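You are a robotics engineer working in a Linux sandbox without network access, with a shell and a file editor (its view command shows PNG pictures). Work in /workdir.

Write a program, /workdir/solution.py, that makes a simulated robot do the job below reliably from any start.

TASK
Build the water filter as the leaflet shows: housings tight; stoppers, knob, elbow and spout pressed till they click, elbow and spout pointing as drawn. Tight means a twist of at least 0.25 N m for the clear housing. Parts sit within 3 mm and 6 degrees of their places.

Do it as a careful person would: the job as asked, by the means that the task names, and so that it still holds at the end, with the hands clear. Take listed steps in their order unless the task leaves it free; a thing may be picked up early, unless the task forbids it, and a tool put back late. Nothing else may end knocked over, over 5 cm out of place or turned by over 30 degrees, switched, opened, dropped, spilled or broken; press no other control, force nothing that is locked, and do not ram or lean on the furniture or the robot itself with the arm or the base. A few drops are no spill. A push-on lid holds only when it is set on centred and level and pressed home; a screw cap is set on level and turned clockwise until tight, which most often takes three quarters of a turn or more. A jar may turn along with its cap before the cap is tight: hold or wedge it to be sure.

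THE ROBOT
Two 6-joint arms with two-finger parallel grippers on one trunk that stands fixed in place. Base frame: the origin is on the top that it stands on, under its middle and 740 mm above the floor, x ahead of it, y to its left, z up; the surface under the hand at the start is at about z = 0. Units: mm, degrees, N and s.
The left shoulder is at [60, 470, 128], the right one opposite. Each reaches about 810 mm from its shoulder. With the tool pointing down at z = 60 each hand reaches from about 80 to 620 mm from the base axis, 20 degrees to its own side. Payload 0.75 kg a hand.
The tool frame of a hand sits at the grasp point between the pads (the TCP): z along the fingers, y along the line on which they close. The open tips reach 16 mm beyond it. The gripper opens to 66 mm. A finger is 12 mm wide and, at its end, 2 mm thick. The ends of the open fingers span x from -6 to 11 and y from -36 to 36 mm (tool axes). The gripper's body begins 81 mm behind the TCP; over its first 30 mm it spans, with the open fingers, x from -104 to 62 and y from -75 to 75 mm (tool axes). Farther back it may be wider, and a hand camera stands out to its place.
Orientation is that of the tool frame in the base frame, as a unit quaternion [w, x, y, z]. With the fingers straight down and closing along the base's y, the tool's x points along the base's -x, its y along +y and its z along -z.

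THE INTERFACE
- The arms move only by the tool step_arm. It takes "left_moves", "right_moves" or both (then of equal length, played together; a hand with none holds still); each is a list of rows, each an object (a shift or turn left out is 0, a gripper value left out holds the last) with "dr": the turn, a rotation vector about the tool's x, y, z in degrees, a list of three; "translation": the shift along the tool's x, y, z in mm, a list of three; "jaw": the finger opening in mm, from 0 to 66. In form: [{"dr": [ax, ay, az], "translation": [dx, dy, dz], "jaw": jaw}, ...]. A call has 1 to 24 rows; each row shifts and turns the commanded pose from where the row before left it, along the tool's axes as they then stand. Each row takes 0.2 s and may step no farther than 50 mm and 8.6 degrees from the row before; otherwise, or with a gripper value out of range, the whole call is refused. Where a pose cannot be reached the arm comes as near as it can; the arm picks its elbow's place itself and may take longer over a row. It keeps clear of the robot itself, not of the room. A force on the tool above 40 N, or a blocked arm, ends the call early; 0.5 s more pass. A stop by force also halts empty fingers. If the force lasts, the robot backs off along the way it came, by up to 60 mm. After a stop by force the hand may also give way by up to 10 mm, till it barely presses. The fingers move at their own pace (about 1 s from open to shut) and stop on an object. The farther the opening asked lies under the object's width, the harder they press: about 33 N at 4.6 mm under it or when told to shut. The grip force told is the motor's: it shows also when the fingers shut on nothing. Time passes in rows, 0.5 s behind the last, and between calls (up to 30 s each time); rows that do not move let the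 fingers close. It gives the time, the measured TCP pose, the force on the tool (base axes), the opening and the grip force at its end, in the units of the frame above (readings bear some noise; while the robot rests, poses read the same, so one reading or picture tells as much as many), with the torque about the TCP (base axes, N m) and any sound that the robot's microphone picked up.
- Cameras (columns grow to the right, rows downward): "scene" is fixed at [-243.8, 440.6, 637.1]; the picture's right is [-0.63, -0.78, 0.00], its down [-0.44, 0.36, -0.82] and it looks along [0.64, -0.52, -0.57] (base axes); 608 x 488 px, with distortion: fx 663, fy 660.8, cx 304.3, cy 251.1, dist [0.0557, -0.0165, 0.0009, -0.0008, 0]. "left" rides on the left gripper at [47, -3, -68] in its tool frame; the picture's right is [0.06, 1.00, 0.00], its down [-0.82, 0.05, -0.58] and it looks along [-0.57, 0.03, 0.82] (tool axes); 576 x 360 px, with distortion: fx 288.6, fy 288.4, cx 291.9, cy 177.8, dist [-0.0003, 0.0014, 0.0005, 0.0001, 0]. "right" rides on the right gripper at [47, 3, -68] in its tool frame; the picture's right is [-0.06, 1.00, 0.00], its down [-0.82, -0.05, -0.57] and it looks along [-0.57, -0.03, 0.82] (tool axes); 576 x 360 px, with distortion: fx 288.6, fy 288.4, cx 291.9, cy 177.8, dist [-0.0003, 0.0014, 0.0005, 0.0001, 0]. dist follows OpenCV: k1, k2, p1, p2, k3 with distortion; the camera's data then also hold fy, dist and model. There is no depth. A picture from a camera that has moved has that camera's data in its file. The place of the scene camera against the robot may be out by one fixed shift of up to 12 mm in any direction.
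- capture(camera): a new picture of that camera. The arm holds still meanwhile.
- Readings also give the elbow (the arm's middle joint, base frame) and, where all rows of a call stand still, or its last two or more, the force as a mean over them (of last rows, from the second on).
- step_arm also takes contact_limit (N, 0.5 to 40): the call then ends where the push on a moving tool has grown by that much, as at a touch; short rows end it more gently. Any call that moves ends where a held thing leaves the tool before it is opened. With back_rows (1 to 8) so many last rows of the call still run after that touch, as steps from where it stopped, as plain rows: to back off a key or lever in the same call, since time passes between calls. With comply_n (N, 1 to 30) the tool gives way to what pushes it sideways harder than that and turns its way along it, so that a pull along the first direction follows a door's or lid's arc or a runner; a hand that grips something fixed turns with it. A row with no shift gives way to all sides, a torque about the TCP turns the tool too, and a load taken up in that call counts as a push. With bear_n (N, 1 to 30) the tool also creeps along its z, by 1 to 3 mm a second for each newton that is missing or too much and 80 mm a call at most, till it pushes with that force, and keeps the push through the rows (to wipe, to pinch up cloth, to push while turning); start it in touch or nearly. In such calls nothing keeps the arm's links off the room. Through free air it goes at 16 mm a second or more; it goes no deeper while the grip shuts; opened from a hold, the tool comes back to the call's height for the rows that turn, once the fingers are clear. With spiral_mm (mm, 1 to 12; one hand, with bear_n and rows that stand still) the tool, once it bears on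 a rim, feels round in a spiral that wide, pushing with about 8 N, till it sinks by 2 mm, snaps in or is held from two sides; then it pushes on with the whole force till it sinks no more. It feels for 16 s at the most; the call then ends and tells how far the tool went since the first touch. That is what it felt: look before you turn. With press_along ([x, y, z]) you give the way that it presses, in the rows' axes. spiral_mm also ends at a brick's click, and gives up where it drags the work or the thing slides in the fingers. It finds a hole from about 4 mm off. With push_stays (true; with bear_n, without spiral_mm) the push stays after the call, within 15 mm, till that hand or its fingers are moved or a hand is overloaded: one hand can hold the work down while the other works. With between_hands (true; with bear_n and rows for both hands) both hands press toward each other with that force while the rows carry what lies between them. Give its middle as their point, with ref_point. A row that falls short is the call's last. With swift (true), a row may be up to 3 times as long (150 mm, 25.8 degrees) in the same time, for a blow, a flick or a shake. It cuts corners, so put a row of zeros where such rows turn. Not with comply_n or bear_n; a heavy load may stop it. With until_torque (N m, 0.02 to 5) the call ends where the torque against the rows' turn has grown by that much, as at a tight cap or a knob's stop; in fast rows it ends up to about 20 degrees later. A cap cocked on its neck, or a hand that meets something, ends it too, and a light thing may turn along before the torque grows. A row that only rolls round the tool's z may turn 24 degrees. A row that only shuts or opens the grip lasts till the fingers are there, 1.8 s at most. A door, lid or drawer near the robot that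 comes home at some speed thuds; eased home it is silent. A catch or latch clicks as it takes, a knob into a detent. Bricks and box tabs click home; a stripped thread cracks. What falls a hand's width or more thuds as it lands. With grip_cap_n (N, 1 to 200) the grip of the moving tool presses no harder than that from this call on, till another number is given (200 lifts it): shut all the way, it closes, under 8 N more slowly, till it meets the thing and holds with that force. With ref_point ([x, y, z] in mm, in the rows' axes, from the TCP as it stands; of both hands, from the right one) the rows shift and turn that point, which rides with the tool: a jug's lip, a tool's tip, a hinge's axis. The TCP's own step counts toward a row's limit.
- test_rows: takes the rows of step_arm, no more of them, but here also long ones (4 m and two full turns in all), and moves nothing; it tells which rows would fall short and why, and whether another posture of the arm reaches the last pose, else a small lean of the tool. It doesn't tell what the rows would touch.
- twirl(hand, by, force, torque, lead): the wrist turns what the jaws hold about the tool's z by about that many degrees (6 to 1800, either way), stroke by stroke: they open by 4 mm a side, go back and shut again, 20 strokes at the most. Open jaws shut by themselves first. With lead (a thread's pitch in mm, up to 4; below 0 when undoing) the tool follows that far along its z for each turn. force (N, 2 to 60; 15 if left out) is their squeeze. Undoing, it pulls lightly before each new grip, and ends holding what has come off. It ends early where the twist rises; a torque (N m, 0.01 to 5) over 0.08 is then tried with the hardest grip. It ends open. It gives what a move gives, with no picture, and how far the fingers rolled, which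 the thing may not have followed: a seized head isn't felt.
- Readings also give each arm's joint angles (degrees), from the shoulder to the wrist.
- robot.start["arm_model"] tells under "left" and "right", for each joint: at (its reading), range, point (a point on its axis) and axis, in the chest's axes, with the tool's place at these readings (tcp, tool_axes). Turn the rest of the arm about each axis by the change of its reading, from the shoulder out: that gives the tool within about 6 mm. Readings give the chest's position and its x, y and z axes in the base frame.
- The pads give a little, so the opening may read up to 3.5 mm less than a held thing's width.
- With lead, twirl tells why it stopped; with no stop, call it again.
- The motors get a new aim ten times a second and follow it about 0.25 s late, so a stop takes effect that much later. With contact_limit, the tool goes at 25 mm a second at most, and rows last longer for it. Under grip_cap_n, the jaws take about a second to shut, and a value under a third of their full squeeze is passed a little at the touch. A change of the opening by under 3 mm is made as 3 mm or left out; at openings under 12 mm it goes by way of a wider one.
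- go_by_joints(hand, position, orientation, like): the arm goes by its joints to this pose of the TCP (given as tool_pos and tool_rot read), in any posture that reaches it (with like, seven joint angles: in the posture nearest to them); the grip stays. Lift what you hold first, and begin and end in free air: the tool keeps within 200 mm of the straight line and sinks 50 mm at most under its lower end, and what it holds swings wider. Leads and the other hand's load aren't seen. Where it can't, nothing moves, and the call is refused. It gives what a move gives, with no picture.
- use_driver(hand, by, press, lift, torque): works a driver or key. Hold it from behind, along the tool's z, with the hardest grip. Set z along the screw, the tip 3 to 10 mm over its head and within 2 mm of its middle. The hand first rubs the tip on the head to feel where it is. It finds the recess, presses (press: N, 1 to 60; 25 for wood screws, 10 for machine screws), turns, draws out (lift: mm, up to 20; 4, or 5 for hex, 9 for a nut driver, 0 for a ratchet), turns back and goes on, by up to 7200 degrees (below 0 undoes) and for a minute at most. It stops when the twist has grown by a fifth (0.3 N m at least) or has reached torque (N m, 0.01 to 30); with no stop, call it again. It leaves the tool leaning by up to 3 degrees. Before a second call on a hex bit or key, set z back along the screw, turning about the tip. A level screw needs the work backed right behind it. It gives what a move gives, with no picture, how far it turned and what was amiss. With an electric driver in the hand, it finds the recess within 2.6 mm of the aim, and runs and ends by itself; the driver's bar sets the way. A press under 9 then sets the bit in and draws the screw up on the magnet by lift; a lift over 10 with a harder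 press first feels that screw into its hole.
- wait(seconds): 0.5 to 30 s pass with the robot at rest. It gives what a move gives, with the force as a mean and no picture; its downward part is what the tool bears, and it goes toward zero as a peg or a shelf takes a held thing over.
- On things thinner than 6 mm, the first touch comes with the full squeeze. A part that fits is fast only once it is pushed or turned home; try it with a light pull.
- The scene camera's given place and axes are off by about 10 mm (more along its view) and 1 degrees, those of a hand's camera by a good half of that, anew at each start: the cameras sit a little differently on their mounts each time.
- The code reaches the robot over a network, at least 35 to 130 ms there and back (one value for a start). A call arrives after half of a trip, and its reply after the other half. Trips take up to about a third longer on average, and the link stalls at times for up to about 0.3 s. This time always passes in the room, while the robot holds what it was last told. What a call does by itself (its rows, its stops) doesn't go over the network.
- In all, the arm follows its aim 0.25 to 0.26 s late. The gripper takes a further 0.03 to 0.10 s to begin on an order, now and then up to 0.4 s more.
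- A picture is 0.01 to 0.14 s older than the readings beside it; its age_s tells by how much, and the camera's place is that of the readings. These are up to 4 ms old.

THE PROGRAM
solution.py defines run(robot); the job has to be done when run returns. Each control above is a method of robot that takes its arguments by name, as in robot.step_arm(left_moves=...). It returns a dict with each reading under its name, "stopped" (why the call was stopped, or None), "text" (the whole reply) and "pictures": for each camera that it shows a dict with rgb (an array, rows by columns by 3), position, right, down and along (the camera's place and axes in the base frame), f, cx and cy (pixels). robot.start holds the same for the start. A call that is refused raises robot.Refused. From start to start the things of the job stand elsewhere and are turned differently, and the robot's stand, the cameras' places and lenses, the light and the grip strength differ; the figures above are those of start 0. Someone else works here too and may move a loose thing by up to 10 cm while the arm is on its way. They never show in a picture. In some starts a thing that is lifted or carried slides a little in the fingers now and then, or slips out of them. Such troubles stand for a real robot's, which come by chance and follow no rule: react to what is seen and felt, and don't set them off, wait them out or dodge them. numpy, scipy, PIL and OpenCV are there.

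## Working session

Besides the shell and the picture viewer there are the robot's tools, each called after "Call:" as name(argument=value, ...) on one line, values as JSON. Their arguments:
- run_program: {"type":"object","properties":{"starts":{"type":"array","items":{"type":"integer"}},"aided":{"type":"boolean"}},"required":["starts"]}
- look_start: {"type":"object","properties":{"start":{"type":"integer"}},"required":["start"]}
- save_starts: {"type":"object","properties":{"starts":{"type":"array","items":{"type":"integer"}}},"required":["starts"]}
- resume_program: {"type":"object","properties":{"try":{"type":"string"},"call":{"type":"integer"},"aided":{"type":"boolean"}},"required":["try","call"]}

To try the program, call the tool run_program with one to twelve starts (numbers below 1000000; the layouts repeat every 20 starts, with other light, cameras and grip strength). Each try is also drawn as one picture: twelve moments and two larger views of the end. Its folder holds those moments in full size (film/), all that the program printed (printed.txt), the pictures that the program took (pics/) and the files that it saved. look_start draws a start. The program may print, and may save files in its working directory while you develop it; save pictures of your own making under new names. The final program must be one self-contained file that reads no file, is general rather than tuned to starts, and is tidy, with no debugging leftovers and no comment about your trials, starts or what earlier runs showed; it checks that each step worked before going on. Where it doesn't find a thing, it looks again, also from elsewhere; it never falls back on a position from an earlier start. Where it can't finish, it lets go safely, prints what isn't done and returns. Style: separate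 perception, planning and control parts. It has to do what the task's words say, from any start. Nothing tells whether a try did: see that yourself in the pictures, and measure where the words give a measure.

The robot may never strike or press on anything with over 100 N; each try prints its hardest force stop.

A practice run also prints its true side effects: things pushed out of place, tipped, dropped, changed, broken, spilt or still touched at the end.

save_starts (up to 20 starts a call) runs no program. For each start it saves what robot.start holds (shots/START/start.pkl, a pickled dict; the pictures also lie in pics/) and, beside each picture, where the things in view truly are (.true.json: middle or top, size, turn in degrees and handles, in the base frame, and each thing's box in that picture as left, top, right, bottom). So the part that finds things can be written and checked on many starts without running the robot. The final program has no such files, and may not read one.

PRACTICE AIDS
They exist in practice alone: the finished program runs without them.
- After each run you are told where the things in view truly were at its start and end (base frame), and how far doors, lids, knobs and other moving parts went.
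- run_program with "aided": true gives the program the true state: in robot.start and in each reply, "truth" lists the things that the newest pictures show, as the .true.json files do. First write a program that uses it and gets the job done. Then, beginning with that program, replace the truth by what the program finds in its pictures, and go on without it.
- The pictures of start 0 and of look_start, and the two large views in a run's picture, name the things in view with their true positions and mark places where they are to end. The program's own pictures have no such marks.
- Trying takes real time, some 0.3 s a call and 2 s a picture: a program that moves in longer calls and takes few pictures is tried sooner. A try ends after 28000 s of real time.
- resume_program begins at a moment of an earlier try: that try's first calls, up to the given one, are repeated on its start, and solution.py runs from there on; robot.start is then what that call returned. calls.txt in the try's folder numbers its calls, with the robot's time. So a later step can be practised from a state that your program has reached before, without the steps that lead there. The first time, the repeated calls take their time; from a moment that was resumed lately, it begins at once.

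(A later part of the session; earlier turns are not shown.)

```bash
cd /workdir && cat src/c_parts.py src/h_world.py src/l_rig.py src/m_scout.py
```

```text
# =============================================================================
# The kit: the shape of each part about its own foot, and where it belongs.
# =============================================================================

def post(x, y, low, high, radius, shows="abs", **options):
    return Cylinder((x, y, low), (x, y, high), radius, shows, **options)


def ridge(start, end, low, high, radius, shows="s"):
    """A low wall with a rounded top, along x or y."""
    return [Box((*np.subtract(start, radius), low), (*np.add(end, radius), high - radius), "", hides=False),
            Cylinder((*start, high - radius), (*end, high - radius), radius, shows, hides=False)]


def fence(middle, half, low, high, radius, corner=0.0, shows="s"):
    (x0, y0), (x1, y1) = np.subtract(middle, half), np.add(middle, half)
    sides = [((x0 + corner, y), (x1 - corner, y)) for y in (y0, y1)]
    sides += [((x, y0 + corner), (x, y1 - corner)) for x in (x0, x1)]
    return [solid for start, end in sides for solid in ridge(start, end, low, high, radius, shows)]


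def on_axis(*heights):
    return [(0, 0, z) for z in heights]


class Pinch:
    """A way to take a part between the pads, told in a frame on the part.

    The pads meet the frame's z axis, depth beyond the TCP, and reach down to the height tip. They
    close along its y turned by one of the yaws, and the hand may lean about that line.
    """

    def __init__(self, width, tip, depth, frame=np.eye(4), yaws=(0,), leans=range(-90, 91, 10), cost=0.0,
                 play=6.0, presses=True):
        self.width, self.tip, self.depth, self.frame = width, tip, depth, frame
        self.yaws, self.leans, self.cost, self.presses = yaws, leans, cost, presses
        self.opening = width + 2 * play


class Kind:
    """A sort of thing. Turned about its z by a multiple of symmetry it is the same (0: by any angle).

    Rests are its poses on a level floor, marks are the points where it shows each colour, and clarity is the
    share of its edges that a picture shows. It is held with the force grip and let go at the height drop,
    or in the pose slant to its seat where the hand needs that to keep clear of the housings.
    """

    def __init__(self, name, solids, symmetry=0, pinches=(), rests=(), marks=None, clarity=0.8,
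                 clicks=False, grip=200.0, drop=0.0, slant=np.eye(4)):
        self.name, self.solids, self.symmetry = name, solids, symmetry
        self.pinches, self.clicks, self.grip, self.drop, self.slant = pinches, clicks, grip, drop, slant
        self.rests, self.marks, self.clarity = list(rests), marks or {"any": on_axis(0)}, clarity
        self.skin = np.vstack([solid.skin() for solid in solids])
        self.bounds = Box(self.skin.min(0) - 5, self.skin.max(0) + 5)
        self.twins = np.array([turn(z=angle) for angle in range(0, 360, symmetry or 15)])


TRAY_TOP = 4.0
TRAY_HALF = np.array([138.5, 128.5])
BASE_HALF = np.array([150.0, 75.0])
DECK = 32.0
NECK_TOP = 48.0
NECKS = [(-95.0, 35.0), (0.0, 35.0), (95.0, 35.0)]
INLET, VALVE, FRAME, OUTLET = [(x, -44.0) for x in (-118.0, -52.0, 30.0, 118.0)]
RING_RACKS = [(-82.0, y, 10.8) for y in (-84.0, 0.0, 84.0)]
ELBOW_RACK, SPOUT_RACK = (-5.0, 70.0, 5.0), (12.0, -91.0, 7.0)

STANDING = np.eye(4)
TRAY_SOLIDS = [Box((-140, -130, -9), (140, 130, 2), "", hides=False)] + fence((0, 0), TRAY_HALF, 0, 11.5, 1.6, 8)
SPOUT_LINE = ([(0.0, 0.0, z) for z in np.arange(44.0, 104.0, 3.0)]
              + [(44 - 44 * np.cos(a), 0.0, 104 + 44 * np.sin(a)) for a in np.linspace(0, np.pi, 47)]
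              + [(88.0, 0.0, 101.0), (88.0, 0.0, 98.0)])

BASE = Kind(
    "base", [Box((*-BASE_HALF, 2), (*BASE_HALF, DECK), "tu", soft=3.0)]
    + [post(*neck, DECK, NECK_TOP, 21, soft=1.9) for neck in NECKS]
    + [post(*neck, NECK_TOP, 65, 5, "bs", soft=2.5) for neck in NECKS]
    + [post(*INLET, DECK, 44.5, 11, "absB", bore=5), post(*VALVE, DECK, 36.3, 12.1),
       post(*VALVE, 36.3, 47, 3.5, ""), post(*OUTLET, DECK, 50.5, 13, "bB", bore=6.6)]
    + fence(FRAME, (38.2, 26.2), DECK, 38, 1.8, shows=""), 360, rests=[STANDING])
LEFT_TRAY = Kind(
    "left tray", TRAY_SOLIDS + [solid for x, y, z in RING_RACKS for side in (-12, 12)
                                for solid in ridge((x - 30, y + side), (x + 30, y + side), 2, z, 2)],
    360, rests=[STANDING], clarity=0.62)
RIGHT_TRAY = Kind(
    "right tray", TRAY_SOLIDS + [post(*ELBOW_RACK[:2], TRAY_TOP, 18, 11, "absB", bore=5),
                                 post(*SPOUT_RACK[:2], TRAY_TOP, 22, 12, "abs")],
    360, rests=[STANDING], clarity=0.62)
RING = Kind(
    "ring", [post(0, 0, 0.4, 4.6, 26, "absAB", bore=21.5, is_open=True)],
    pinches=[Pinch(52, 0.3, 13, leans=(-10, 0, 10), cost=1.0), Pinch(52, -2.5, 12, leans=range(-50, 51, 10))],
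    rests=[STANDING], marks={"blue": [apply(turn(z=angle), (23.7, 0, 2.5)) for angle in range(0, 360, 45)]},
    grip=16.0, drop=7.0)
SEDIMENT, CARBON, CERAMIC = CARTRIDGES = [Kind(
    colour + " cartridge", [post(0, 0, 0, 5, 16.9, "as"), post(0, 0, 5, 89.4, 16.3, "absB", bore=6.5)],
    pinches=[Pinch(33, 52, 8)], rests=[STANDING, shift(z=16.6) @ turn(y=90)],
    marks={colour: on_axis(15, 30, 45, 60)}, clarity=clarity)
    for colour, clarity in (("white", 0.64), ("black", 0.72), ("orange", 0.75))]
STOPPER = Kind(
    "stopper", [post(0, 0, 0, 8, 4.8, "as"), post(0, 0, 8, 17.9, 11.9, "abs", soft=1.0)],
    pinches=[Pinch(23.5, 10.5, 12)],
    rests=[STANDING, shift(z=11.9) @ turn(y=90), shift(z=3.2) @ turn(y=44), shift(z=17.9) @ turn(y=180)],
    marks={"green": grid_of((-5, 5), (-5, 5), [13])}, clicks=True)
HOUSING = Kind(
    "housing", [post(0, 0, 0, 14, 25.9, "as"), post(0, 0, 14, 116.5, 24.2, "as"),
                post(0, 0, 116.5, 120.3, 25.7), post(0, 0, 120.3, 136, 17.8)],
    pinches=[Pinch(48.5, 92, 8)], rests=[STANDING, shift(z=25.8) @ turn(y=90)],
    marks={"white": grid_of((-8, 8), (-8, 8), [130])}, clarity=0.58)
CATCHER = Kind(
    "drip catcher", [Box((-35.2, -23.2, 0), (35.2, 23.2, 20.2), soft=2.0),
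                     Lines([((x, -13, 20.3), (x, 13, 20.3)) for x in (-21.1, -14.05, 0, 14.05, 21.1)])], 180,
    pinches=[Pinch(46, 9, 10, shift(x), leans=range(-50, 51, 10), cost=abs(x) / 20) for x in (0, -10, 8, -20, 15)],
    rests=[STANDING], marks={"grey": grid_of((-24, 0, 24), (-12, 12), [10])}, clarity=0.68,
    slant=shift(z=3) @ turn(x=8))
KNOB = Kind(
    "knob", [post(0, 0, 0, 17.6, 14.7, glossy=True)],
    pinches=[Pinch(29.5, 4, 10)], rests=[STANDING, shift(z=14.8) @ turn(y=90)],
    marks={"grey": grid_of((-6, 6), (-6, 6), [9])}, clicks=True)
ELBOW = Kind(
    "elbow", [post(0, 0, 0, 13, 4.5, "as"), post(0, 0, 13, 36, 9, soft=1.5),
              Cylinder((0, 0, 26.5), (22, 0, 26.5), 7.5, "bs"), Cylinder((22, 0, 26.5), (26, 0, 26.5), 6.3)], 360,
    pinches=[Pinch(18, 18, 9, yaws=(0, 180), leans=range(-50, 51, 5)),
             Pinch(35, 21, 11.5, shift(8.5), (90, 270), cost=0.3, play=4.5),
             Pinch(18, 28, 13, yaws=(-15, 15, 165, 195), leans=range(-50, 51, 5), cost=1.5),
             Pinch(15, 21, 10, shift(17), (0, 180), range(-20, 21, 5), cost=1.5, presses=False)]
    + [Pinch(width, -5, 10, shift(x, 0, z) @ turn(x=side), (0, 180), (-20, 0, 20), cost=0.5, play=4.5, presses=False)
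       for width, x, z in ((15, 20, 26.5), (36, 0, 18)) for side in (-90, 90)],
    rests=[shift(z=9) @ turn(x=90), shift(z=9) @ turn(x=-90)],
    marks={"blue": [(24.5, 0, 26.5)], "white": on_axis(17, 24, 31) + [(12, 0, 26.5)]}, clarity=0.6, clicks=True)
SPOUT = Kind(
    "spout", [post(0, 0, 0, 17, 6, "as"), post(0, 0, 17, 42.3, 10), Pipe(SPOUT_LINE, 4.5),
              post(88, 0, 87, 97, 5.5, "s")], 360,
    pinches=[Pinch(9, 46, 9, yaws=range(0, 360, 20), leans=range(-70, 71, 10)),
             Pinch(9, 82, 9, yaws=(-15, 0, 15), leans=range(-50, 51, 10), cost=2.5, presses=False),
             Pinch(20, 24, 9, yaws=range(0, 360, 30), cost=2.5, presses=False)],
    rests=[shift(z=8) @ turn(x=92), shift(z=8) @ turn(x=-92)], marks={"any": SPOUT_LINE[::12]},
    clarity=0.56, clicks=True)

# The leaflet, step by step: kinds of parts and their seats in the frame of the base.
STEPS = [[(RING, shift(*neck, DECK)) for neck in NECKS],
         [(kind, shift(*neck, 48.7)) for kind, neck in zip(CARTRIDGES, NECKS)],
         [(STOPPER, shift(*neck, 131.3)) for neck in NECKS],
         [(HOUSING, shift(*neck, 46.0)) for neck in NECKS],
         [(CATCHER, shift(*FRAME, DECK)), (KNOB, shift(*VALVE, 37.6)), (ELBOW, shift(*INLET, 32.5) @ turn(z=180))],
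         [(SPOUT, shift(*OUTLET, 34.3) @ turn(z=180))]]
PARTS = [kind for step in STEPS for kind, _ in step]
THREAD_PITCH, THREAD_LENGTH = 3.0, 9.3
TRAYS = [LEFT_TRAY, RIGHT_TRAY]
RACKS = {RING: (LEFT_TRAY, RING_RACKS), ELBOW: (RIGHT_TRAY, [ELBOW_RACK]), SPOUT: (RIGHT_TRAY, [SPOUT_RACK])}


# =============================================================================
# Planning, part one: what stands where, and how near an arm comes to it.
# =============================================================================

FINGER_TIP = 15.7
TABLE_GIVE = 2.0
FAR_ENOUGH = 30.0
LEAFLET = Kind("leaflet", [Box((0, -900, -80), (500, 900, 0))])
TRUNK = Kind("trunk", [post(0, 0, 0, 900, 65)] + [post(60, y, 0, 70, 100) for y in (-470, 470)])
PARKED_ARM = [Box((-130, -60, -60), (60, 60, 350)), Box((-130, -75, 235), (380, 75, 520))]
UNEXPLORED = Kind("unexplored space", [Box((100, -750, 0), (600, 600, 175))])


class Thing:
    """One part, tray or obstacle. It is mounted once it sits on the base, and sure while its pose is trusted."""

    def __init__(self, kind, pose):
        self.kind, self.pose, self.mounted, self.sure = kind, pose, False, True

    @property
    def middle(self):
        return apply(self.pose, (self.kind.bounds.low + self.kind.bounds.high) / 2)


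class World:
    """All things that have been found. Until the table is explored, the space over it counts as taken."""

    def __init__(self):
        self.things = [Thing(TRUNK, np.eye(4))]
        self.unexplored = self.add(UNEXPLORED, np.eye(4))
        self.leaflet = self.add(LEAFLET, shift(450) @ turn(y=-58))

    def add(self, kind, pose):
        self.things.append(Thing(kind, pose))
        return self.things[-1]

    def all(self, *kinds):
        return [thing for thing in self.things if thing.kind in kinds]

    @property
    def base(self):
        return self.all(BASE)[0]

    def mark_explored(self):
        """Frees the space over the table. The leaflet leans against the wall right behind the trays."""
        self.things.remove(self.unexplored)
        self.leaflet.pose[0, 3] = np.mean([tray.pose[0, 3] for tray in self.all(*TRAYS)]) + TRAY_HALF[0] - 5

    def move(self, moved, pose):
        """Gives a thing a new pose. The base takes along what is mounted on it."""
        change = pose @ inverse(moved.pose)
        for thing in self.things:
            if thing is moved or (thing.mounted and moved.kind is BASE):
                thing.pose = change @ thing.pose

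    def floor(self, points):
        """The height of the table, tray or base under each point."""
        heights = np.zeros(np.shape(points)[:-1])
        for thing in self.all(*TRAYS, BASE):
            half, top = (BASE_HALF, DECK) if thing.kind is BASE else (TRAY_HALF, TRAY_TOP)
            heights = np.where((np.abs(apply(inverse(thing.pose), points)[..., :2]) < half).all(-1), top, heights)
        return heights

    def at_rest(self, kind, pose):
        """The pose nearest to this one in which such a thing rests flat on a floor or rack."""
        rest = min(kind.rests, key=lambda rest: angle_between(rest[2, :3], pose[2, :3]))
        middle, up = Thing(kind, pose).middle, pose[:3, :3] @ rest[2, :3]
        level = shift(*middle) @ turn(*unit(np.cross(up, UP)) * angle_between(up, UP)) @ shift(*-middle) @ pose
        floors = [self.floor(middle) if kind.pinches else 0.0] + [RING_RACKS[0][2]] * (kind is RING)
        level[2, 3] = rest[2, 3] + min(floors, key=lambda floor: abs(floor + rest[2, 3] - level[2, 3]))
        return level

    def blockers(self, *skip):
        """The things that may hide others."""
        return [thing for thing in self.all(BASE, *PARTS) if thing not in skip]

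    def loose(self, *kinds):
        return [thing for thing in self.all(*kinds) if not thing.mounted]

    def gaps(self, balls, skip=None, floor=True):
        """The free space round each ball (x, y, z, radius), up to FAR_ENOUGH. It may leave out the floors."""
        points, radii = balls[..., :3].reshape(-1, 3), balls[..., 3].ravel()
        gaps = np.full(len(points), FAR_ENOUGH)
        if floor:
            gaps = np.minimum(gaps, points[:, 2] + TABLE_GIVE - radii)
        for thing in self.things:
            if thing is skip:
                continue
            bounds = thing.kind.bounds
            top = apply(thing.pose, bounds.skin())[:, 2].max()
            near = np.flatnonzero(points[:, 2] - radii < top + gaps)
            local = apply(inverse(thing.pose), points[near])
            close = bounds.distance(local) - radii[near] < gaps[near]
            near, local = near[close], local[close]
            if len(near):
                solids = [solid for solid in thing.kind.solids if floor or solid is not TRAY_SOLIDS[0]]
                gaps[near] = np.minimum(gaps[near], distance_to(solids, local) - radii[near])
        return gaps.reshape(balls.shape[:-1])

    def depth_of(self, thing, pose):
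        """How far the thing has to rise from this pose to be free of all that is round it."""
        rises = np.arange(0.0, 160.0, 4.0)
        points = apply(pose, thing.kind.skin) + rises[:, None, None] * UP
        free = self.gaps(as_balls(points), thing).min(1) > 3.5
        return max(0.0, rises[free.argmax()] - 4.0)


def as_balls(points, radius=0.0):
    return np.concatenate([points, np.full(np.shape(points)[:-1] + (1,), radius)], -1)


def finger_balls():
    """Balls along the four long edges of a finger; y counts outward from the pad."""
    balls = []
    for back in (0.8, 5, 10, 16, 23, 31, 40, 50, 60):
        radius = 0.9 + 0.1 * back
        balls += [(x, y, FINGER_TIP - back, radius)
                  for x in (-1.8 - 0.36 * back + radius, 8.3 + 0.2 * back - radius)
                  for y in (0.1 * back + radius, 2.0 + 0.44 * back - radius)]
    return np.array(balls + [(16, 20, -53, 13), (-16, 20, -53, 14), (8, 28, -66, 14), (-16, 30, -66, 16)])


FINGER_BALLS = finger_balls()
PALM_BALLS = np.array(
    [(x, y, -85.5, 13) for x in (-6, 6) for y in range(-63, 64, 14)]
    + [(*corner, 5) for corner in grid_of((-14, 14), (-71, 71), (-94, -77))]
    + [(51, y, -83, 17) for y in (-8, 8)] + [(x, y, -113, 23) for x in (-91, -72) for y in (-6, 6)]
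    + [(28, 0, -98, 18), (-13, 0, -118, 36), (0, 0, -155, 40), (0, 0, -195, 42)], float)
LINK_BALLS = {1: np.array([(0, 0, 160, 45), (0, 0, 225, 45), (15, 0, 290, 50)], float),
              2: np.array([(0, 0, z, 45) for z in range(0, 300, 45)], float)}


def hand_balls(jaw):
    finger = FINGER_BALLS + (0, jaw / 2, 0, 0)
    return np.vstack([finger, finger * (1, -1, 1, 1), PALM_BALLS])


def carried(poses, balls):
    """These balls as each of many poses carries them."""
    points = balls[:, :3] @ np.swapaxes(poses[..., :3, :3], -1, -2) + poses[..., None, :3, 3]
    return np.concatenate([points, np.broadcast_to(balls[:, 3:], points.shape[:-1] + (1,))], -1)


def arm_gaps(world, model, joints, hand, skip=None, floor=True):
    """The least free space round the whole arm for each row of joint angles, with the other arm parked."""
    links = model.links(joints)
    balls = np.concatenate([carried(links[number], balls) for number, balls in {**LINK_BALLS, 5: hand}.items()], -2)
    to_other_arm = distance_to(PARKED_ARM, balls[..., :3] - model.root[:3, 3] * (1, -1, 1)) - balls[..., 3]
    return np.minimum(world.gaps(balls, skip, floor), to_other_arm).min(-1)


PARKED = np.array([0.0, -25.0, 85.0, 0.0, 105.0, 0.0])


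class Rig:
    """Both arms among the things on the table. One works while the other is parked."""

    def __init__(self, robot):
        self.arms = {side: Arm(robot, side) for side in ("left", "right")}
        self.models = [arm.model for arm in self.arms.values()]
        self.world = World()

    def use(self, side):
        """Parks the other arm and gives this one."""
        for arm in self.arms.values():
            if arm.side != side:
                self.park(arm)
        return self.arms[side]

    def park(self, arm):
        if np.abs(arm.goal - PARKED).max() > 1:
            self.travel(arm, PARKED)

    def travel(self, arm, joints):
        for stop in Router(self.world, arm.model, arm.balls, arm.held).route(arm.goal, joints):
            arm.follow([stop], 40.0)

    def approach(self, arm, tool, opening):
        """Brings the hand to a pose with its fingers this far apart; it travels with the narrower opening."""
        if opening < arm.jaw - 2:
            arm.set_jaw(opening)
        self.travel(arm, arm.joints_for(tool))
        if opening > arm.jaw + 1:
            arm.set_jaw(opening)

    def views_of(self, target, distance):
        """Pictures of a place from three sides, by the nearest empty hand that can see it."""
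        empty = [arm for arm in self.arms.values() if not arm.held]
        for arm in sorted(empty, key=lambda arm: abs(length(target - arm.model.root[:3, 3]) - 350)):
            views = []
            for wish in ((0, 20, 50), (30, 0, 0), (0, -20, -50)):
                with contextlib.suppress(NoWay):
                    views.append(self.look_at(arm.side, target, (distance, *wish)))
            if len(views) > 1:
                return views
        return []

    def look_at(self, side, target, wish):
        arm = self.use(side)
        hand = np.vstack([arm.balls, hand_balls(JAW_OPEN)])
        self.travel(arm, vantage(self.world, arm.model, hand, np.array(target, float), wish, arm.held))
        if arm.jaw < JAW_OPEN - 4 and not arm.held:
            arm.set_jaw(JAW_OPEN)
        return arm.look()


# =============================================================================
# Control, part two: looking round the table.
# =============================================================================

TABLE_MIDDLE = np.array([330.0, -80.0, 30.0])
BASE_LOOKS = [(310, 40, 0, 60), (300, 20, 20, -80), (300, 10, -20, 120), (300, 10, 0, -140), (300, 50, 10, -20)]
TRAY_LOOKS = [(340, 0, 20, 100), (340, 0, -20, -100), (330, 30, 0, 0)]
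CONTENTS = {LEFT_TRAY: [*CARTRIDGES, RING, STOPPER], RIGHT_TRAY: [HOUSING, CATCHER, KNOB, SPOUT, ELBOW]}
SMALL_PARTS = [STOPPER, ELBOW]
SEARCH_DISTANCE, SEARCH_RADIUS = 330.0, 200.0


def regions_round(point):
    """Middles of regions that cover the table, from this point outward."""
    middles = grid_of((130, 330, 530), range(-620, 621, 248), [20])
    return [np.r_[point[:2], 20.0], *middles[np.argsort(length(middles - point))]]


class Survey:
    """The first look round: it finds the base, the trays and the parts, and calibrates the arms on them."""

    def __init__(self, rig):
        self.rig, self.world = rig, rig.world
        self.calibration = Calibration(rig.models)
        self.views = []

    def run(self):
        for side, kind, sense in (("left", LEFT_TRAY, 1), ("right", RIGHT_TRAY, -1)):
            self._circle(side, BASE, TABLE_MIDDLE, BASE_LOOKS)
            first = len(self.views)
            tray = self._circle(side, kind, TABLE_MIDDLE + (35, 320 * sense, 0), TRAY_LOOKS)
            for part in CONTENTS[kind]:
                self._gather(part, self.views[first:], tray.middle, 210)
        for tray in self.world.all(*TRAYS):
            self._complete(tray)
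        self._sight_all()
        self.world.mark_explored()

    def _complete(self, tray):
        """Looks farther and farther from a tray for the parts that were not seen on it."""
        for centre in regions_round(tray.middle + 60 * unit(TABLE_MIDDLE - tray.middle)):
            missing = [kind for kind in CONTENTS[tray.kind] if len(self.world.all(kind)) < PARTS.count(kind)]
            if not missing:
                return
            views = self.rig.views_of(centre, SEARCH_DISTANCE)
            self.views += views
            for kind in missing:
                self._gather(kind, views, centre, SEARCH_RADIUS)
        raise Failure(f"a {missing[0].name} is not on the table")

    def _look(self, side, target, wish):
        view = self.rig.look_at(side, target, wish)
        self.views.append(view)
        if sum(other.model is view.model for other in self.views) <= 5:
            self._sight_fingers(view)
            self._solve()
        return view

    def _circle(self, side, kind, region, wishes):
        """Finds the base or a tray from high up, then looks at it from all sides."""
        known = self.world.all(kind)
        for number, offset in enumerate([(0, 0, 0), (0, 130, 0), (0, -130, 0), (-100, 0, 0), (80, 0, 0)]):
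            target = (known[0].middle if known else region) + offset
            view = self._look(side, target, (450, 15, 0, 40 * number))
            fits = Finder(self.world, kind, [view], *known).find(
                target, 220, doubt=functools.partial(self.calibration.camera_doubt, view))
            if fits:
                break
        else:
            raise Failure(f"the {kind.name} is not in sight")
        thing = known[0] if known else self._enter(kind, self.world.at_rest(kind, fits[0].pose))
        self.calibration.add_sighting(view, thing, fits[0], 0.2)
        self._solve()
        for wish in wishes:
            view = self._look(side, thing.middle + 20 * UP, wish)
            for other in self.world.all(BASE, kind):
                self._sight(view, other, wide=True)
                self._solve()
        return thing

    def _enter(self, kind, pose):
        """Adds a thing. Those that stand on a floor tell the calibration what is level."""
        rest = self.world.at_rest(kind, pose)
        thing = self.world.add(kind, pose)
        if is_upright(rest) and is_upright(pose) and abs(rest[2, 3] - pose[2, 3]) < 9:
            self.calibration.add_thing(thing, rest, spread_of(kind, rest, 50, 1.0 if kind in TRAYS else 0.3, 0.03, 15))
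        else:
            self.calibration.add_thing(thing, pose, spread_of(kind, pose, 10, 5, 4, 6))
        return thing

    def _gather(self, kind, views, centre, radius):
        """Finds as many parts of this kind as are still missing."""
        missing = PARTS.count(kind) - len(self.world.all(kind))
        finder = Finder(self.world, kind, views)
        for fit in finder.find(centre, radius, missing, LIKELY if kind in SMALL_PARTS else FOUND) if missing else []:
            thing = self._enter(kind, fit.pose)
            thing.sure = kind not in SMALL_PARTS or (quality(kind, fit) > SURE and is_upright(fit.pose))
            for view in views:
                self._sight(view, thing)
            self._solve()

    def _sight_fingers(self, view):
        fit = FingerFitter(view).fit(view.tool, self.calibration.doubt(view, None))
        if fit.score > 0.45:
            self.calibration.add_sighting(view, None, fit)

    def _sight(self, view, thing, wide=False):
        fitter = Fitter([view], thing.kind.solids, self.world.blockers(thing))
        if wide:
            fit = fitter.fit(thing.pose, 2 * self.calibration.doubt(view, thing))
        else:
            fit = fitter.fit(thing.pose, spread_of(thing.kind, thing.pose, 1.5, 1.0, 0.7, 2), 0)
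        if fit.score > FOUND * thing.kind.clarity and fit.count >= (20 if thing.kind.pinches else 80):
            self.calibration.add_sighting(view, thing, fit, 0.15 if thing.kind in (*TRAYS, HOUSING, ELBOW) else 1.0)

    def _sight_all(self):
        """Measures everything anew, now that it is known what hides what."""
        self.calibration.forget_things()
        for view in self.views:
            for thing in self.calibration.homes:
                if thing.sure and length(thing.middle - view.pose[:3, 3]) < 560:
                    self._sight(view, thing)
        self._solve()

    def _solve(self):
        self.calibration.solve()
        for view in self.views:
            view.refresh()


class Scout:
    """Looks for things that have been moved or have fallen."""

    def __init__(self, rig):
        self.rig, self.world = rig, rig.world

    def examine(self, thing, hints=()):
        """Takes a close look at where a thing should be, and tells whether it is there."""
        size = length(thing.kind.bounds.high - thing.kind.bounds.low)
        views = self.rig.views_of(thing.middle, 140 + 0.5 * size)
        fits = Finder(self.world, thing.kind, views, thing).find(thing.middle, 30, hints=[thing.pose, *hints])
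        thing.sure = bool(fits)
        if fits:
            self.world.move(thing, fits[0].pose)
        return thing.sure

    def search(self, thing):
        """Finds a lost thing: first near its last place, twice, as it may still be on the move, then all over."""
        last = thing.pose
        seats = [self.world.base.pose @ seat for step in STEPS for kind, seat in step if kind is thing.kind]
        regions = regions_round(thing.middle)
        for centre in regions[:1] + regions:
            views = self.rig.views_of(centre, SEARCH_DISTANCE)
            self._review(views, thing)
            finder = Finder(self.world, thing.kind, views, thing)
            for fit in finder.find(centre, SEARCH_RADIUS, 2, LIKELY, [last, *seats]):
                self.world.move(thing, fit.pose)
                if self.examine(thing):
                    return
            self.world.move(thing, last)
        raise GiveUp(f"the {thing.kind.name} is lost")

    def _review(self, views, sought):
        """Follows up the other things in these views that have been pushed aside."""
        for thing in self.world.loose(BASE, *TRAYS, *PARTS):
            finder = Finder(self.world, thing.kind, views, thing)
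            fit = finder.fitter.fit(thing.pose, spread_of(thing.kind, thing.pose, 0.5, 0.3, 0.2, 0.3), 0)
            if thing is not sought and fit.count > 50 and quality(thing.kind, fit) < LIKELY:
                for fit in finder.find(thing.middle, 110, hints=[thing.pose]):
                    self.world.move(thing, fit.pose)
                    thing.sure = thing.kind not in SMALL_PARTS
```

```bash
cd /workdir && cat src/i_planner.py src/g_finder.py
```

```text
# =============================================================================
# Planning, part two: free paths, and how to take a part and where to put it.
# =============================================================================

JOINTS_LOW = np.array([-110.0, -75.0, 21.0, -125.0, 10.0, -171.0])
JOINTS_HIGH = np.array([110.0, 68.0, 165.0, 125.0, 123.5, 171.0])
HAND_DOWN = turn(y=180)
PAD_MIDDLE = 2.5
SIGHT_ANGLE = 27.0
APPROACH = 30.0
HOVER = 14.0
PATH_MARGIN = 20.0
MOVE_COST = 6.0
OUT_OF_QUESTION = 1e6


class Failure(Exception):
    """A step did not work; the text says why."""


class NoWay(Failure):
    """The arms cannot get there."""


class Lost(Failure):
    """A thing is not where it was thought to be."""

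    def __init__(self, thing):
        super().__init__(f"the {thing.kind.name} is not where it was")
        self.thing = thing


class GiveUp(Exception):
    """The job cannot be finished; the text says why."""


def reachable(joints, slack=0.0):
    """Whether the joints are within their ranges, with the wrist well away from the waist's axis."""
    wrist_out = 300 * np.sin(np.radians([joints[..., 1] + 11.3, joints[..., 1] + joints[..., 2]])).sum(0)
    return ((joints > JOINTS_LOW - slack) & (joints < JOINTS_HIGH + slack)).all(-1) & (wrist_out > 90 - 5 * slack)


class Router:
    """Finds a path of straight pieces in joint space that keeps an arm and its load clear."""

    def __init__(self, world, model, hand, skip=None):
        self.world, self.model, self.hand, self.skip = world, model, hand, skip

    def route(self, start, goal):
        ends = self._gaps(np.array([start, goal]))
        random = np.random.default_rng(0)
        paths = [[start, *first, *second[::-1], goal] for first in self._exits(start) for second in self._exits(goal)]
        paths.sort(key=lambda path: self._lengths(path).sum() + 30 * len(path))
        for path in paths[:200]:
            middle = (path[0] + path[-1]) / 2 + random.normal(size=6) * (10, 10, 15, 15, 15, 30) - (0, 35, 0, 0, 0, 0)
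            if reachable(middle):
                paths.append(path[:len(path) // 2] + [middle] + path[len(path) // 2:])
        best, best_ease = None, 0.35
        for path in paths:
            ease = self._ease(path, ends)
            if ease >= 1:
                return path[1:]
            if ease > best_ease + 0.05:
                best, best_ease = path[1:], ease
        if best is None:
            raise NoWay("there is no free path for the arm")
        return best

    def _gaps(self, joints):
        return arm_gaps(self.world, self.model, joints, self.hand, self.skip)

    def _exits(self, joints):
        """Ways out of a posture: straight up or back along the fingers, then up by the shoulder."""
        tool = self.model.tool(joints)
        poses = [shift(z=rise) @ tool for rise in (30, 70, 130)] + [tool @ shift(z=-70)]
        firsts = [[]] + [[row] for row in self.model.joints_for(np.array(poses))
                         if reachable(row) and np.abs(row - joints).max() < 70]
        exits = list(firsts)
        for first in firsts:
            raised = [(first or [joints])[0] - (0, angle, 0, 0, 0, 0) for angle in (10, 22, 40)]
            exits += [first + [row] for row in raised if reachable(row)]
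        return exits

    @staticmethod
    def _lengths(path):
        """Roughly how far the hand's edges travel on each piece."""
        return length(np.diff(path, axis=0) * (9, 7, 6, 3, 4, 1.8))

    def _ease(self, path, ends):
        """The least ratio of free space to wanted space; near its ends a path may be as tight as they are."""
        way = np.r_[0, np.cumsum(self._lengths(path) + 1e-6)]
        stops = np.linspace(0, way[-1], 3 + int(way[-1] / 14))
        joints = np.column_stack([np.interp(stops, way, column) for column in np.transpose(path)])
        wanted = np.minimum(ends[0] - 1 + 0.08 * stops, ends[1] - 1 + 0.08 * (way[-1] - stops))
        wanted = np.minimum(wanted, PATH_MARGIN)
        return (1 + (self._gaps(joints) - wanted) / np.maximum(wanted, 3.0)).min()


def vantage(world, model, hand, target, wish, skip=None):
    """Joint angles from which the hand's camera has a free sight of a point, as near to a wish as can be.

    The wish is the distance, the lean of the sight line away from the shoulder and sideways, and the spin about it.
    """
    options = grid_of(wish[0] * np.array([0.8, 1.0, 1.2, 1.45]), range(-30, 66, 10), range(-40, 41, 10),
                      range(-160, 161, 20))
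    options = options[np.argsort(length((options - wish) / (0.2 * wish[0], 10, 10, 50)))]
    frame = shift(*target) @ turn(z=heading(target - model.root[:3, 3]))
    from_eye = turn(y=SIGHT_ANGLE) @ shift(*-model.mount[:3, 3])
    for batch in np.array_split(options, 40):
        eyes = np.array([frame @ turn(y=-outward) @ turn(x=sideways) @ HAND_DOWN @ turn(z=spin) @ shift(z=-distance)
                         for distance, outward, sideways, spin in batch])
        joints = model.joints_for(eyes @ from_eye)
        for eye, row in zip(eyes[reachable(joints, -2.0)], joints[reachable(joints, -2.0)]):
            if (row[1] > -45 and model.links(row)[4][2, 3] < 620 and arm_gaps(world, model, row, hand, skip) > 22
                    and not behind(world.all(*CARTRIDGES, HOUSING), eye[:3, 3], target - 45 * eye[None, :3, 2]).any()):
                return row
    raise NoWay(f"the {model.side} hand's camera cannot get a sight of the place")


class Hold:
    """One grasp: the pose of the tool in the frame of the part, and how far back the hand is free of the part."""

    def __init__(self, kind, pinch, yaw, lean):
        sin, cos = abs(np.sin(np.radians(lean))), np.cos(np.radians(lean))
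        self.pinch, self.lean = pinch, lean
        pads = pinch.frame @ shift(z=pinch.tip + (FINGER_TIP - pinch.depth) * cos + 4.7 * sin) @ turn(z=yaw)
        self.tool = pads @ turn(y=-lean) @ HAND_DOWN @ shift(-PAD_MIDDLE, 0, -pinch.depth)
        backs = np.arange(0.0, 130.0, 5.0)
        tools = np.array([self.tool @ shift(z=-back) for back in backs])
        balls = np.array([carried(tools, hand_balls(jaw)) for jaw in (0.0, pinch.opening)])
        shut, opened = (distance_to(kind.solids, balls[..., :3]) - balls[..., 3]).min(-1)
        self.retreat = max(APPROACH, backs[shut < 8].max(initial=0.0) + 5)
        self.is_clear = opened.min() > 2.0


@functools.cache
def holds_of(kind):
    """All grasps in which the hand, coming in along its fingers, keeps clear of the part itself."""
    holds = [Hold(kind, pinch, yaw, lean) for pinch in kind.pinches for yaw in pinch.yaws for lean in pinch.leans]
    return [hold for hold in holds if hold.is_clear]


@functools.cache
def pokes_of(kind):
    """The ways to hold the shut fingertips just over the top of a part, or over the spout's collar."""
    if kind is SPOUT:
        return [hold for hold in holds_of(kind) if hold.pinch.presses]
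    pinch = Pinch(0, kind.skin[:, 2].max() + 4, FINGER_TIP, play=0.0)
    return [Hold(kind, pinch, yaw, lean) for yaw in range(0, kind.symmetry or 1, 20) for lean in range(-30, 31, 10)]


class Place:
    """A pose for a part. Its sockets are the things that it must fit into there, and how deep is its depth."""

    def __init__(self, pose, sockets=(), cost=0.0):
        self.pose, self.sockets, self.cost = pose, sockets, cost
        self.depth = 0.0


class Move:
    """One arm takes a thing with one hold and puts it down: the part's poses at both ends."""

    def __init__(self, thing, side, hold, source, start, place, end, cost):
        self.thing, self.side, self.hold, self.cost = thing, side, hold, cost
        self.source, self.start, self.place, self.end = source, start, place, end


class Planner:
    """Chooses arm and grasp, and puts in stops on the way where one grasp will not do."""

    def __init__(self, world, models):
        self.world, self.models = world, models

    def stance_costs(self, model, thing, tools, pinch, retreat, depth):
        """The cost of taking or leaving a part at each tool pose, with the ways in and out."""
        ways = [tools @ shift(z=-back) for back in np.linspace(0, retreat, 4)]
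        ways += [shift(z=rise) @ tools for rise in np.linspace(0, depth + HOVER, 3 + int(depth / 30))[1:]]
        joints = model.joints_for(np.stack(ways, 1))
        costs = np.full(len(tools), OUT_OF_QUESTION)
        steady = (np.abs(joints - joints[:, :1]) < 50).all((1, 2))
        usable = np.flatnonzero(reachable(joints).all(1) & steady & (tools[:, 2, 2] < 0.1))
        if len(usable):
            low = self.world.gaps(carried(tools[usable], hand_balls(pinch.opening)), thing).min(1)
            usable = usable[low > 0.0]
        if not len(usable):
            return costs
        joints = joints[usable]
        gaps = np.minimum(arm_gaps(self.world, model, joints[:, :4], hand_balls(pinch.opening), thing, False).min(1),
                          arm_gaps(self.world, model, joints[:, 4:], hand_balls(pinch.width), thing, False).min(1))
        gaps = np.minimum(gaps, arm_gaps(self.world, model, joints[:, 0], PALM_BALLS, thing))
        lean = np.degrees(np.arccos(np.clip(-tools[usable, 2, 2], -1, 1)))
        room = np.minimum(joints - JOINTS_LOW, JOINTS_HIGH - joints).min(1)
        strain = (lean / 45) ** 2 + (joints[:, 0, 3] / 80) ** 2 + np.exp(-room / (4, 4, 9, 4, 4, 4)) @ (1, 0.6, 2, 1, 0.6, 0.6)
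        costs[usable] = np.where(gaps > 0.0, strain + 8 * np.exp(-gaps / 2) + 0.5 * np.exp(-gaps / 12), OUT_OF_QUESTION)
        return costs

    def _table(self, thing, holds, place, lift):
        """For each arm and hold: the least cost at this place, and the twin pose of the part that has it."""
        place.depth = self.world.depth_of(thing, place.pose)
        skin = apply(place.pose, thing.kind.skin)
        sunk = np.clip(self.world.floor(skin.mean(0)) - skin[:, 2].min(), 0, 5)
        poses = shift(z=lift + sunk) @ place.pose @ thing.kind.twins
        costs = np.empty((len(self.models), len(holds), len(poses)))
        for pinch, retreat in {(hold.pinch, hold.retreat) for hold in holds}:
            rows = [k for k, hold in enumerate(holds) if (hold.pinch, hold.retreat) == (pinch, retreat)]
            tools = np.array([poses @ holds[k].tool for k in rows]).reshape(-1, 4, 4)
            for number, model in enumerate(self.models):
                found = self.stance_costs(model, thing, tools, pinch, retreat, place.depth)
                costs[number, rows] = found.reshape(len(rows), -1) + pinch.cost
        return costs.min(2).ravel(), costs.argmin(2).ravel()

    def next_move(self, things, seat):
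        """The first move of the cheapest way to bring one of these like things to the seat."""
        moves = [self._first_move(thing, seat, []) for thing in things]
        best = min(moves, key=lambda move: move.cost)
        if best.cost > 2 * MOVE_COST + 2:
            best = self._first_move(best.thing, seat, self._stops(best.thing, seat.pose[:3, 3]))
        return best if best.cost < OUT_OF_QUESTION else self._make_room(best.thing, seat)

    def _make_room(self, thing, seat):
        """A move that takes another part out of the way of this one."""
        def nearness(kind, pose):
            return length(apply(pose, kind.skin) - thing.middle).min()

        others = [other for other in self.world.loose(*PARTS) if other is not thing]
        for other in sorted(others, key=lambda other: nearness(other.kind, other.pose))[:4]:
            pose, other.pose = other.pose, shift(z=2000)
            helps = self._first_move(thing, seat, self._stops(thing, seat.pose[:3, 3])).cost < OUT_OF_QUESTION
            other.pose = pose
            stops = self._stops(other, other.middle) if helps else []
            for stop in sorted(stops, key=lambda stop: -length(Thing(other.kind, stop.pose).middle - thing.middle)):
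                move = self._first_move(other, stop, [])
                if move.cost < OUT_OF_QUESTION and apart(other.kind, stop.pose, pose) > 20:
                    return move
        raise NoWay(f"no grasp brings the {thing.kind.name} to its seat")

    def best_stance(self, thing, holds, places, side=None):
        """The cheapest way for one arm, or either, to have a thing at one of the places with one of the holds."""
        moves = []
        for place in places:
            costs, twins = self._table(thing, holds, place, thing.kind.drop)
            for choice in np.flatnonzero(costs < OUT_OF_QUESTION):
                pose = place.pose @ thing.kind.twins[twins[choice]]
                moves.append(Move(thing, self.models[choice // len(holds)].side, holds[choice % len(holds)],
                                  place, pose, place, pose, costs[choice] + place.cost))
        moves = [move for move in moves if side in (None, move.side)]
        if not moves:
            raise NoWay(f"the hand has no room at the {thing.kind.name}")
        return min(moves, key=lambda move: move.cost)

    def set_aside(self, thing, hold, side):
        """A move that puts down a held thing at a safe place."""
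        return self.best_stance(thing, [hold], self._stops(thing, thing.middle), side)

    def _first_move(self, thing, seat, stops):
        kind, holds = thing.kind, holds_of(thing.kind)
        places = [Place(level_twin(kind, thing.pose)), seat] + stops
        takes = [self._table(thing, holds, place, 0.0) for place in places]
        puts = [self._table(thing, holds, place, kind.drop) for place in places] if kind.drop else takes
        take_costs = np.array([costs for costs, _ in takes])
        put_costs = np.array([MOVE_COST + place.cost + costs * (1.5 if place.sockets else 1)
                              for place, (costs, _) in zip(places, puts)])
        steps = take_costs[:, None] + put_costs
        totals, following = dijkstra(steps.min(2).T, indices=1, return_predecessors=True)
        there = following[0]
        choice = steps[0, there].argmin()
        return Move(thing, self.models[choice // len(holds)].side, holds[choice % len(holds)],
                    places[0], places[0].pose @ kind.twins[takes[0][1][choice]],
                    places[there], places[there].pose @ kind.twins[puts[there][1][choice]], totals[0])

    def _stops(self, thing, toward):
        """Places where the thing can be left in order to take it anew."""
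        kind, stops = thing.kind, []
        if kind in RACKS:
            tray = self.world.all(RACKS[kind][0])[0]
            others = [other.pose[:3, 3] for other in self.world.things if other.kind.pinches and other is not thing]
            for rack in RACKS[kind][1]:
                if length(np.array(others) - apply(tray.pose, rack)).min() > (45 if kind is RING else 20):
                    stops += [Place(tray.pose @ shift(*rack) @ turn(z=yaw), [tray])
                              for yaw in range(0, kind.symmetry or 1, 20)]
        for rest in kind.rests[:2]:
            upright = rest[2, 2] > 0.99
            if kind is SPOUT or (not upright and not kind.symmetry and thing.pose[2, 2] > 0.9):
                continue
            middle = Thing(kind, rest).middle * (1, 1, 0)
            size = length((apply(rest, kind.skin) - middle)[:, :2]).max()
            for spot in self._free_spots(thing, toward, size, 8 if upright else 3):
                stops += [Place(shift(*spot) @ turn(z=yaw) @ shift(*-middle) @ rest, cost=0.0 if upright else 1.0)
                          for yaw in range(0, (kind.symmetry or 1) if upright else 360, 30)]
        return stops

    def _free_spots(self, thing, toward, size, count):
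        """Spots of bare table or tray, well apart, first those that both arms reach best."""
        spots = grid_of(np.arange(120, 500, 15), np.arange(-560, 420, 15), [0])
        spots[:, 2] = self.world.floor(spots)
        spots = spots[spots[:, 2] < DECK]
        room = self.world.gaps(as_balls(spots + 6 * UP, size), thing, floor=False)
        reach = np.max([length((spots - model.root[:3, 3])[:, :2]) for model in self.models], axis=0)
        merit = reach + 0.1 * length(spots - toward) - 5 * room
        spots, chosen = spots[room > 10][np.argsort(merit[room > 10])], []
        while len(spots) and len(chosen) < count:
            chosen.append(spots[0])
            spots = spots[length(spots - spots[0]) > 480 / count]
        return chosen

    def screw_stroke(self, thing):
        """The arm, the hold and the tool poses of the longest clockwise stroke on an upright part."""
        pose = shift(*thing.pose[:3, 3])
        turns = np.array([pose @ turn(z=-angle) for angle in range(0, 360, 10)])
        best, best_merit = None, 0.0
        for model in self.models:
            for hold in holds_of(thing.kind):
                costs = self.stance_costs(model, thing, turns @ hold.tool, hold.pinch, hold.retreat, 0.0)
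                joints = model.joints_for(turns @ hold.tool)
                smooth = (costs < 5) & (np.roll(costs, -1) < 5) & (np.abs(np.roll(joints, -1, 0) - joints).max(1) < 30)
                for first in np.flatnonzero(smooth & ~np.roll(smooth, 1)):
                    steps = np.argmin(np.roll(smooth, -first))
                    merit = steps / (1 + abs(hold.lean) / 20) - 0.1 * costs[first]
                    if merit > best_merit:
                        best, best_merit = (model.side, hold, -10.0 * first, 10.0 * steps), merit
        if best is None:
            raise NoWay(f"no hand can turn the {thing.kind.name}")
        return best


def level_twin(kind, pose):
    """For a round part, the same pose with its y axis level."""
    if kind.symmetry or abs(pose[2, 2]) > 0.999:
        return pose
    across = unit(np.cross(UP, pose[:3, 2]))
    return from_axes(np.cross(across, pose[:3, 2]), across, pose[:3, 2], pose[:3, 3])


# =============================================================================
# Perception, part three: finding things whose places are not known.
# =============================================================================

LIKELY, FOUND, SURE = 0.5, 0.66, 0.85


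class Finder:
    """Searches some views for things of one kind. The thing that is sought, if known, hides nothing."""

    def __init__(self, world, kind, views, sought=None):
        self.world, self.kind, self.views, self.sought = world, kind, views, sought
        self.fitter = Fitter(views, kind.solids, world.blockers(sought))

    def find(self, centre, radius, count=1, least=FOUND, hints=(), doubt=None):
        """The best fits near a point or a hinted pose. Doubt tells for a pose how far the cameras may be off."""
        fits = [self.settled(track(self.fitter, self.kind, hint, 2.0)) for hint in hints]
        for view in self.views:
            for guess in self._guesses(view, centre, radius, count + 2):
                if not any(quality(self.kind, fit) > FOUND and apart(self.kind, guess, fit.pose) < 4 for fit in fits):
                    fit = self._try(guess, view, doubt(guess) if doubt else 0.0)
                    fits.append(self.settled(fit) if quality(self.kind, fit) > LIKELY and not doubt else fit)
        chosen = []
        for fit in sorted(fits, key=lambda fit: -self.merit(fit) - 0.06 * is_upright(fit.pose)):
            middles = np.array([Thing(self.kind, other.pose).middle for other in [fit] + chosen])
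            if self.merit(fit) > least and (length(middles[1:] - middles[0]) > 17).all():
                chosen.append(fit)
        return chosen[:count]

    def merit(self, fit):
        """The fit's score, less where it has few edges, the wrong colour or no room."""
        colour = min(self.fitter.colour_share(name, apply(fit.pose, marks)) for name, marks in self.kind.marks.items())
        overlap = -self._room(apply(fit.pose, self.kind.skin)).min()
        return quality(self.kind, fit) * min(1.0, 0.4 + colour) - 0.05 * max(0.0, overlap - 3)

    def settled(self, fit):
        """The fit with the thing resting flat, if the pictures bear that out about as well."""
        level = self.world.at_rest(self.kind, fit.pose)
        flat = self.fitter.fit(level, spread_of(self.kind, level, 1.5, 0.1, 0.1, 4), 1)
        return flat if flat.score > fit.score - 0.05 and apart(self.kind, flat.pose, fit.pose) < 4 else fit

    def _room(self, points):
        if not self.kind.pinches:
            return np.zeros(len(points))
        others = [thing for thing in self.world.things if thing.kind.rests and thing is not self.sought]
        return np.min([points[:, 2]] + [distance_to(thing.kind.solids, apply(inverse(thing.pose), points))
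                                        for thing in others if length(points - thing.middle).min() < 200], axis=0)

    def _try(self, guess, view, doubt):
        sight = guess[:3, :3].T @ unit(Thing(self.kind, guess).middle - view.pose[:3, 3])
        covariance = spread_of(self.kind, guess, 2.5, 1.0, self._yaw_step / 2, self._yaw_step / 2) + doubt
        covariance[:3, :3] += 36 * np.outer(sight, sight)
        return self.fitter.fit(guess, covariance, 2)

    @property
    def _yaw_step(self):
        return min(20.0, 1300 / length(self.kind.bounds.high - self.kind.bounds.low))

    def _guesses(self, view, centre, radius, count):
        """The resting poses whose outlines agree best with the edges of one view."""
        steps = np.arange(-radius, radius, 3.5 if self.kind.pinches else 6.0)
        spots = grid_of(steps, steps, [0])
        spots = spots[length(spots) < radius] + (*centre[:2], 0)
        if self.kind.pinches:
            spots[:, 2] = self.world.floor(spots)
        unclaimed, found = self._unclaimed(view), []
        masks = {colour: view.colours[colour] * unclaimed for colour in self.kind.marks}
        for rest in self.kind.rests + [shift(z=1.0)] * (self.kind in (ELBOW, SPOUT)):
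            rest = shift(*Thing(self.kind, rest).middle * (-1, -1, 0)) @ rest
            sweep = self.kind.symmetry or (1 if abs(rest[2, 2]) > 0.99 else 360)
            yaws = np.linspace(0, sweep, int(np.ceil(sweep / self._yaw_step)), endpoint=False)
            entries = [entry for yaw in yaws for entry in self._best_spots(view, masks, turn(z=yaw) @ rest, spots)]
            best = []
            for agreement, pose in sorted(entries, key=lambda entry: -entry[0])[:40]:
                if len(best) < count and all(apart(self.kind, pose, other) > 9 for _, other in best):
                    best.append((agreement, pose))
            found += best
        least = 0.55 * max((agreement for agreement, _ in found), default=0.0)
        return [pose for agreement, pose in found if agreement > least]

    def _unclaimed(self, view):
        """Where a part could show in the view: near edges, and not on the parts that are known."""
        mask = view.free.astype(np.float32)
        if self.kind.pinches:
            mask *= cv2.dilate(length(view.edge_field(2.0, False)), np.ones((7 if self.kind is SPOUT else 45,) * 2)) > 0.2
            for thing in self.fitter.blockers:
                corners = apply(inverse(view.pose) @ thing.pose, thing.kind.skin)
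                if thing.kind not in (BASE, SPOUT) and corners[:, 2].min() > 20:
                    cv2.fillConvexPoly(mask, cv2.convexHull(view.project(corners).astype(np.int32)), 0)
        return mask

    def _best_spots(self, view, masks, attitude, spots):
        """For each patch of spots, the agreement and pose at the best one that shows the right colour."""
        for colour, marks in self.kind.marks.items():
            if len(spots):
                spots = spots[sample(masks[colour], view.pixels(spots[:, None] + apply(attitude, marks))).mean(1) > 0.45]
        size = 70 if self.kind.pinches else 120
        patches = np.round(spots[:, 0] / size) + 100 * np.round(spots[:, 1] / size)
        found = []
        for patch in np.unique(patches):
            here = spots[patches == patch]
            in_camera = inverse(view.pose) @ shift(*here.mean(0)) @ attitude
            bearing = unit(apply(attitude, inverse(in_camera)[:3, 3]) @ attitude[:3, :3])
            contour = Contour(view, *sparse_outline(self.kind, tuple(np.round(5 * bearing))), in_camera)
            moves = np.pad((here - here.mean(0)) @ attitude[:3, :3], ((0, 0), (0, 3)))
            agreement = contour.match(moves, 2.0 if self.kind.pinches else 4.0, False) / len(contour.pixels)
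            found.append((agreement.max(), shift(*here[agreement.argmax()]) @ attitude))
        return found


def quality(kind, fit):
    """About 1 for a right fit, and less the fewer edges bear it out."""
    return fit.score * fit.count / (fit.count + 12) / kind.clarity


def nearest_twin(kind, pose, other):
    """Of the poses that look the same as this one, the one that is turned least from the other."""
    between = inverse(pose) @ other
    angle = heading((between[0, 0] + between[1, 1], between[1, 0] - between[0, 1]))
    return pose @ turn(z=round(angle / kind.symmetry) * kind.symmetry if kind.symmetry else angle)


def apart(kind, pose, other):
    """How far a thing's surface lies apart in two poses."""
    return length(apply(nearest_twin(kind, pose, other), kind.skin) - apply(other, kind.skin)).mean()


def track(fitter, kind, pose, reach=1.0):
    """The fit of a part that should be close to a pose."""
    spreads = [(1.0, 0.5, 0.5, 2.0), reach * np.array([2.5, 1.5, 3.0, 6.0])]
    return fitter.fit_nearest(pose, [spread_of(kind, pose, *spread) for spread in spreads])


def track_socket(fitter, pose, seat):
    """The fit of a level thing that should be close to a pose, above all near the seat."""
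    spreads = [(0.7, 0.7, 0.4, 0.1, 0.1, 0.2), (2.5, 2.5, 0.5, 0.1, 0.1, 0.8), (7, 7, 0.5, 0.1, 0.1, 2.5)]
    return fitter.fit_nearest(pose, [spread_about(shift(*seat[:3, 3]), pose, spread) for spread in spreads])


def track_in_hand(view):
    """The fit of the held part, which may have slid down or swung between the pads."""
    thing, in_hand = view.load
    pose, pads = view.tool @ in_hand, view.tool @ shift(PAD_MIDDLE, 0, 8)
    firm = spread_about(pads, pose, [0.7, 0.3, 0.7, 0.5, 0.7, 0.5]) + np.diag([0, 0, 0, 0, 0, 3.0 ** 2])
    slid = firm + spread_of(thing.kind, pose, 0, 6, 0, 0)
    swung = [slid + spread_about(pads, pose, [2.5, 0.3, 2.5, swing / 5, swing, swing / 5]) for swing in (7, 25)]
    return Fitter([view], thing.kind.solids, in_hand=True).fit_nearest(pose, [firm, slid, *swung])


def is_upright(pose):
    return pose[2, 2] > 0.997


@functools.cache
def sparse_outline(kind, bearing):
    """A few points of the outline that a kind of thing shows from afar in this direction."""
    eye = Thing(kind, np.eye(4)).middle + 350 * unit(bearing)
    return outline_of(kind.solids, eye, 2 + length(kind.bounds.high - kind.bounds.low) / 30)


def spread_of(kind, pose, sideways, upward, tilt, yaw):
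    """The covariance of a pose that may be off by so much about the thing's middle."""
    return spread_about(shift(*Thing(kind, pose).middle), pose, [sideways, sideways, upward, tilt, tilt, yaw])
```

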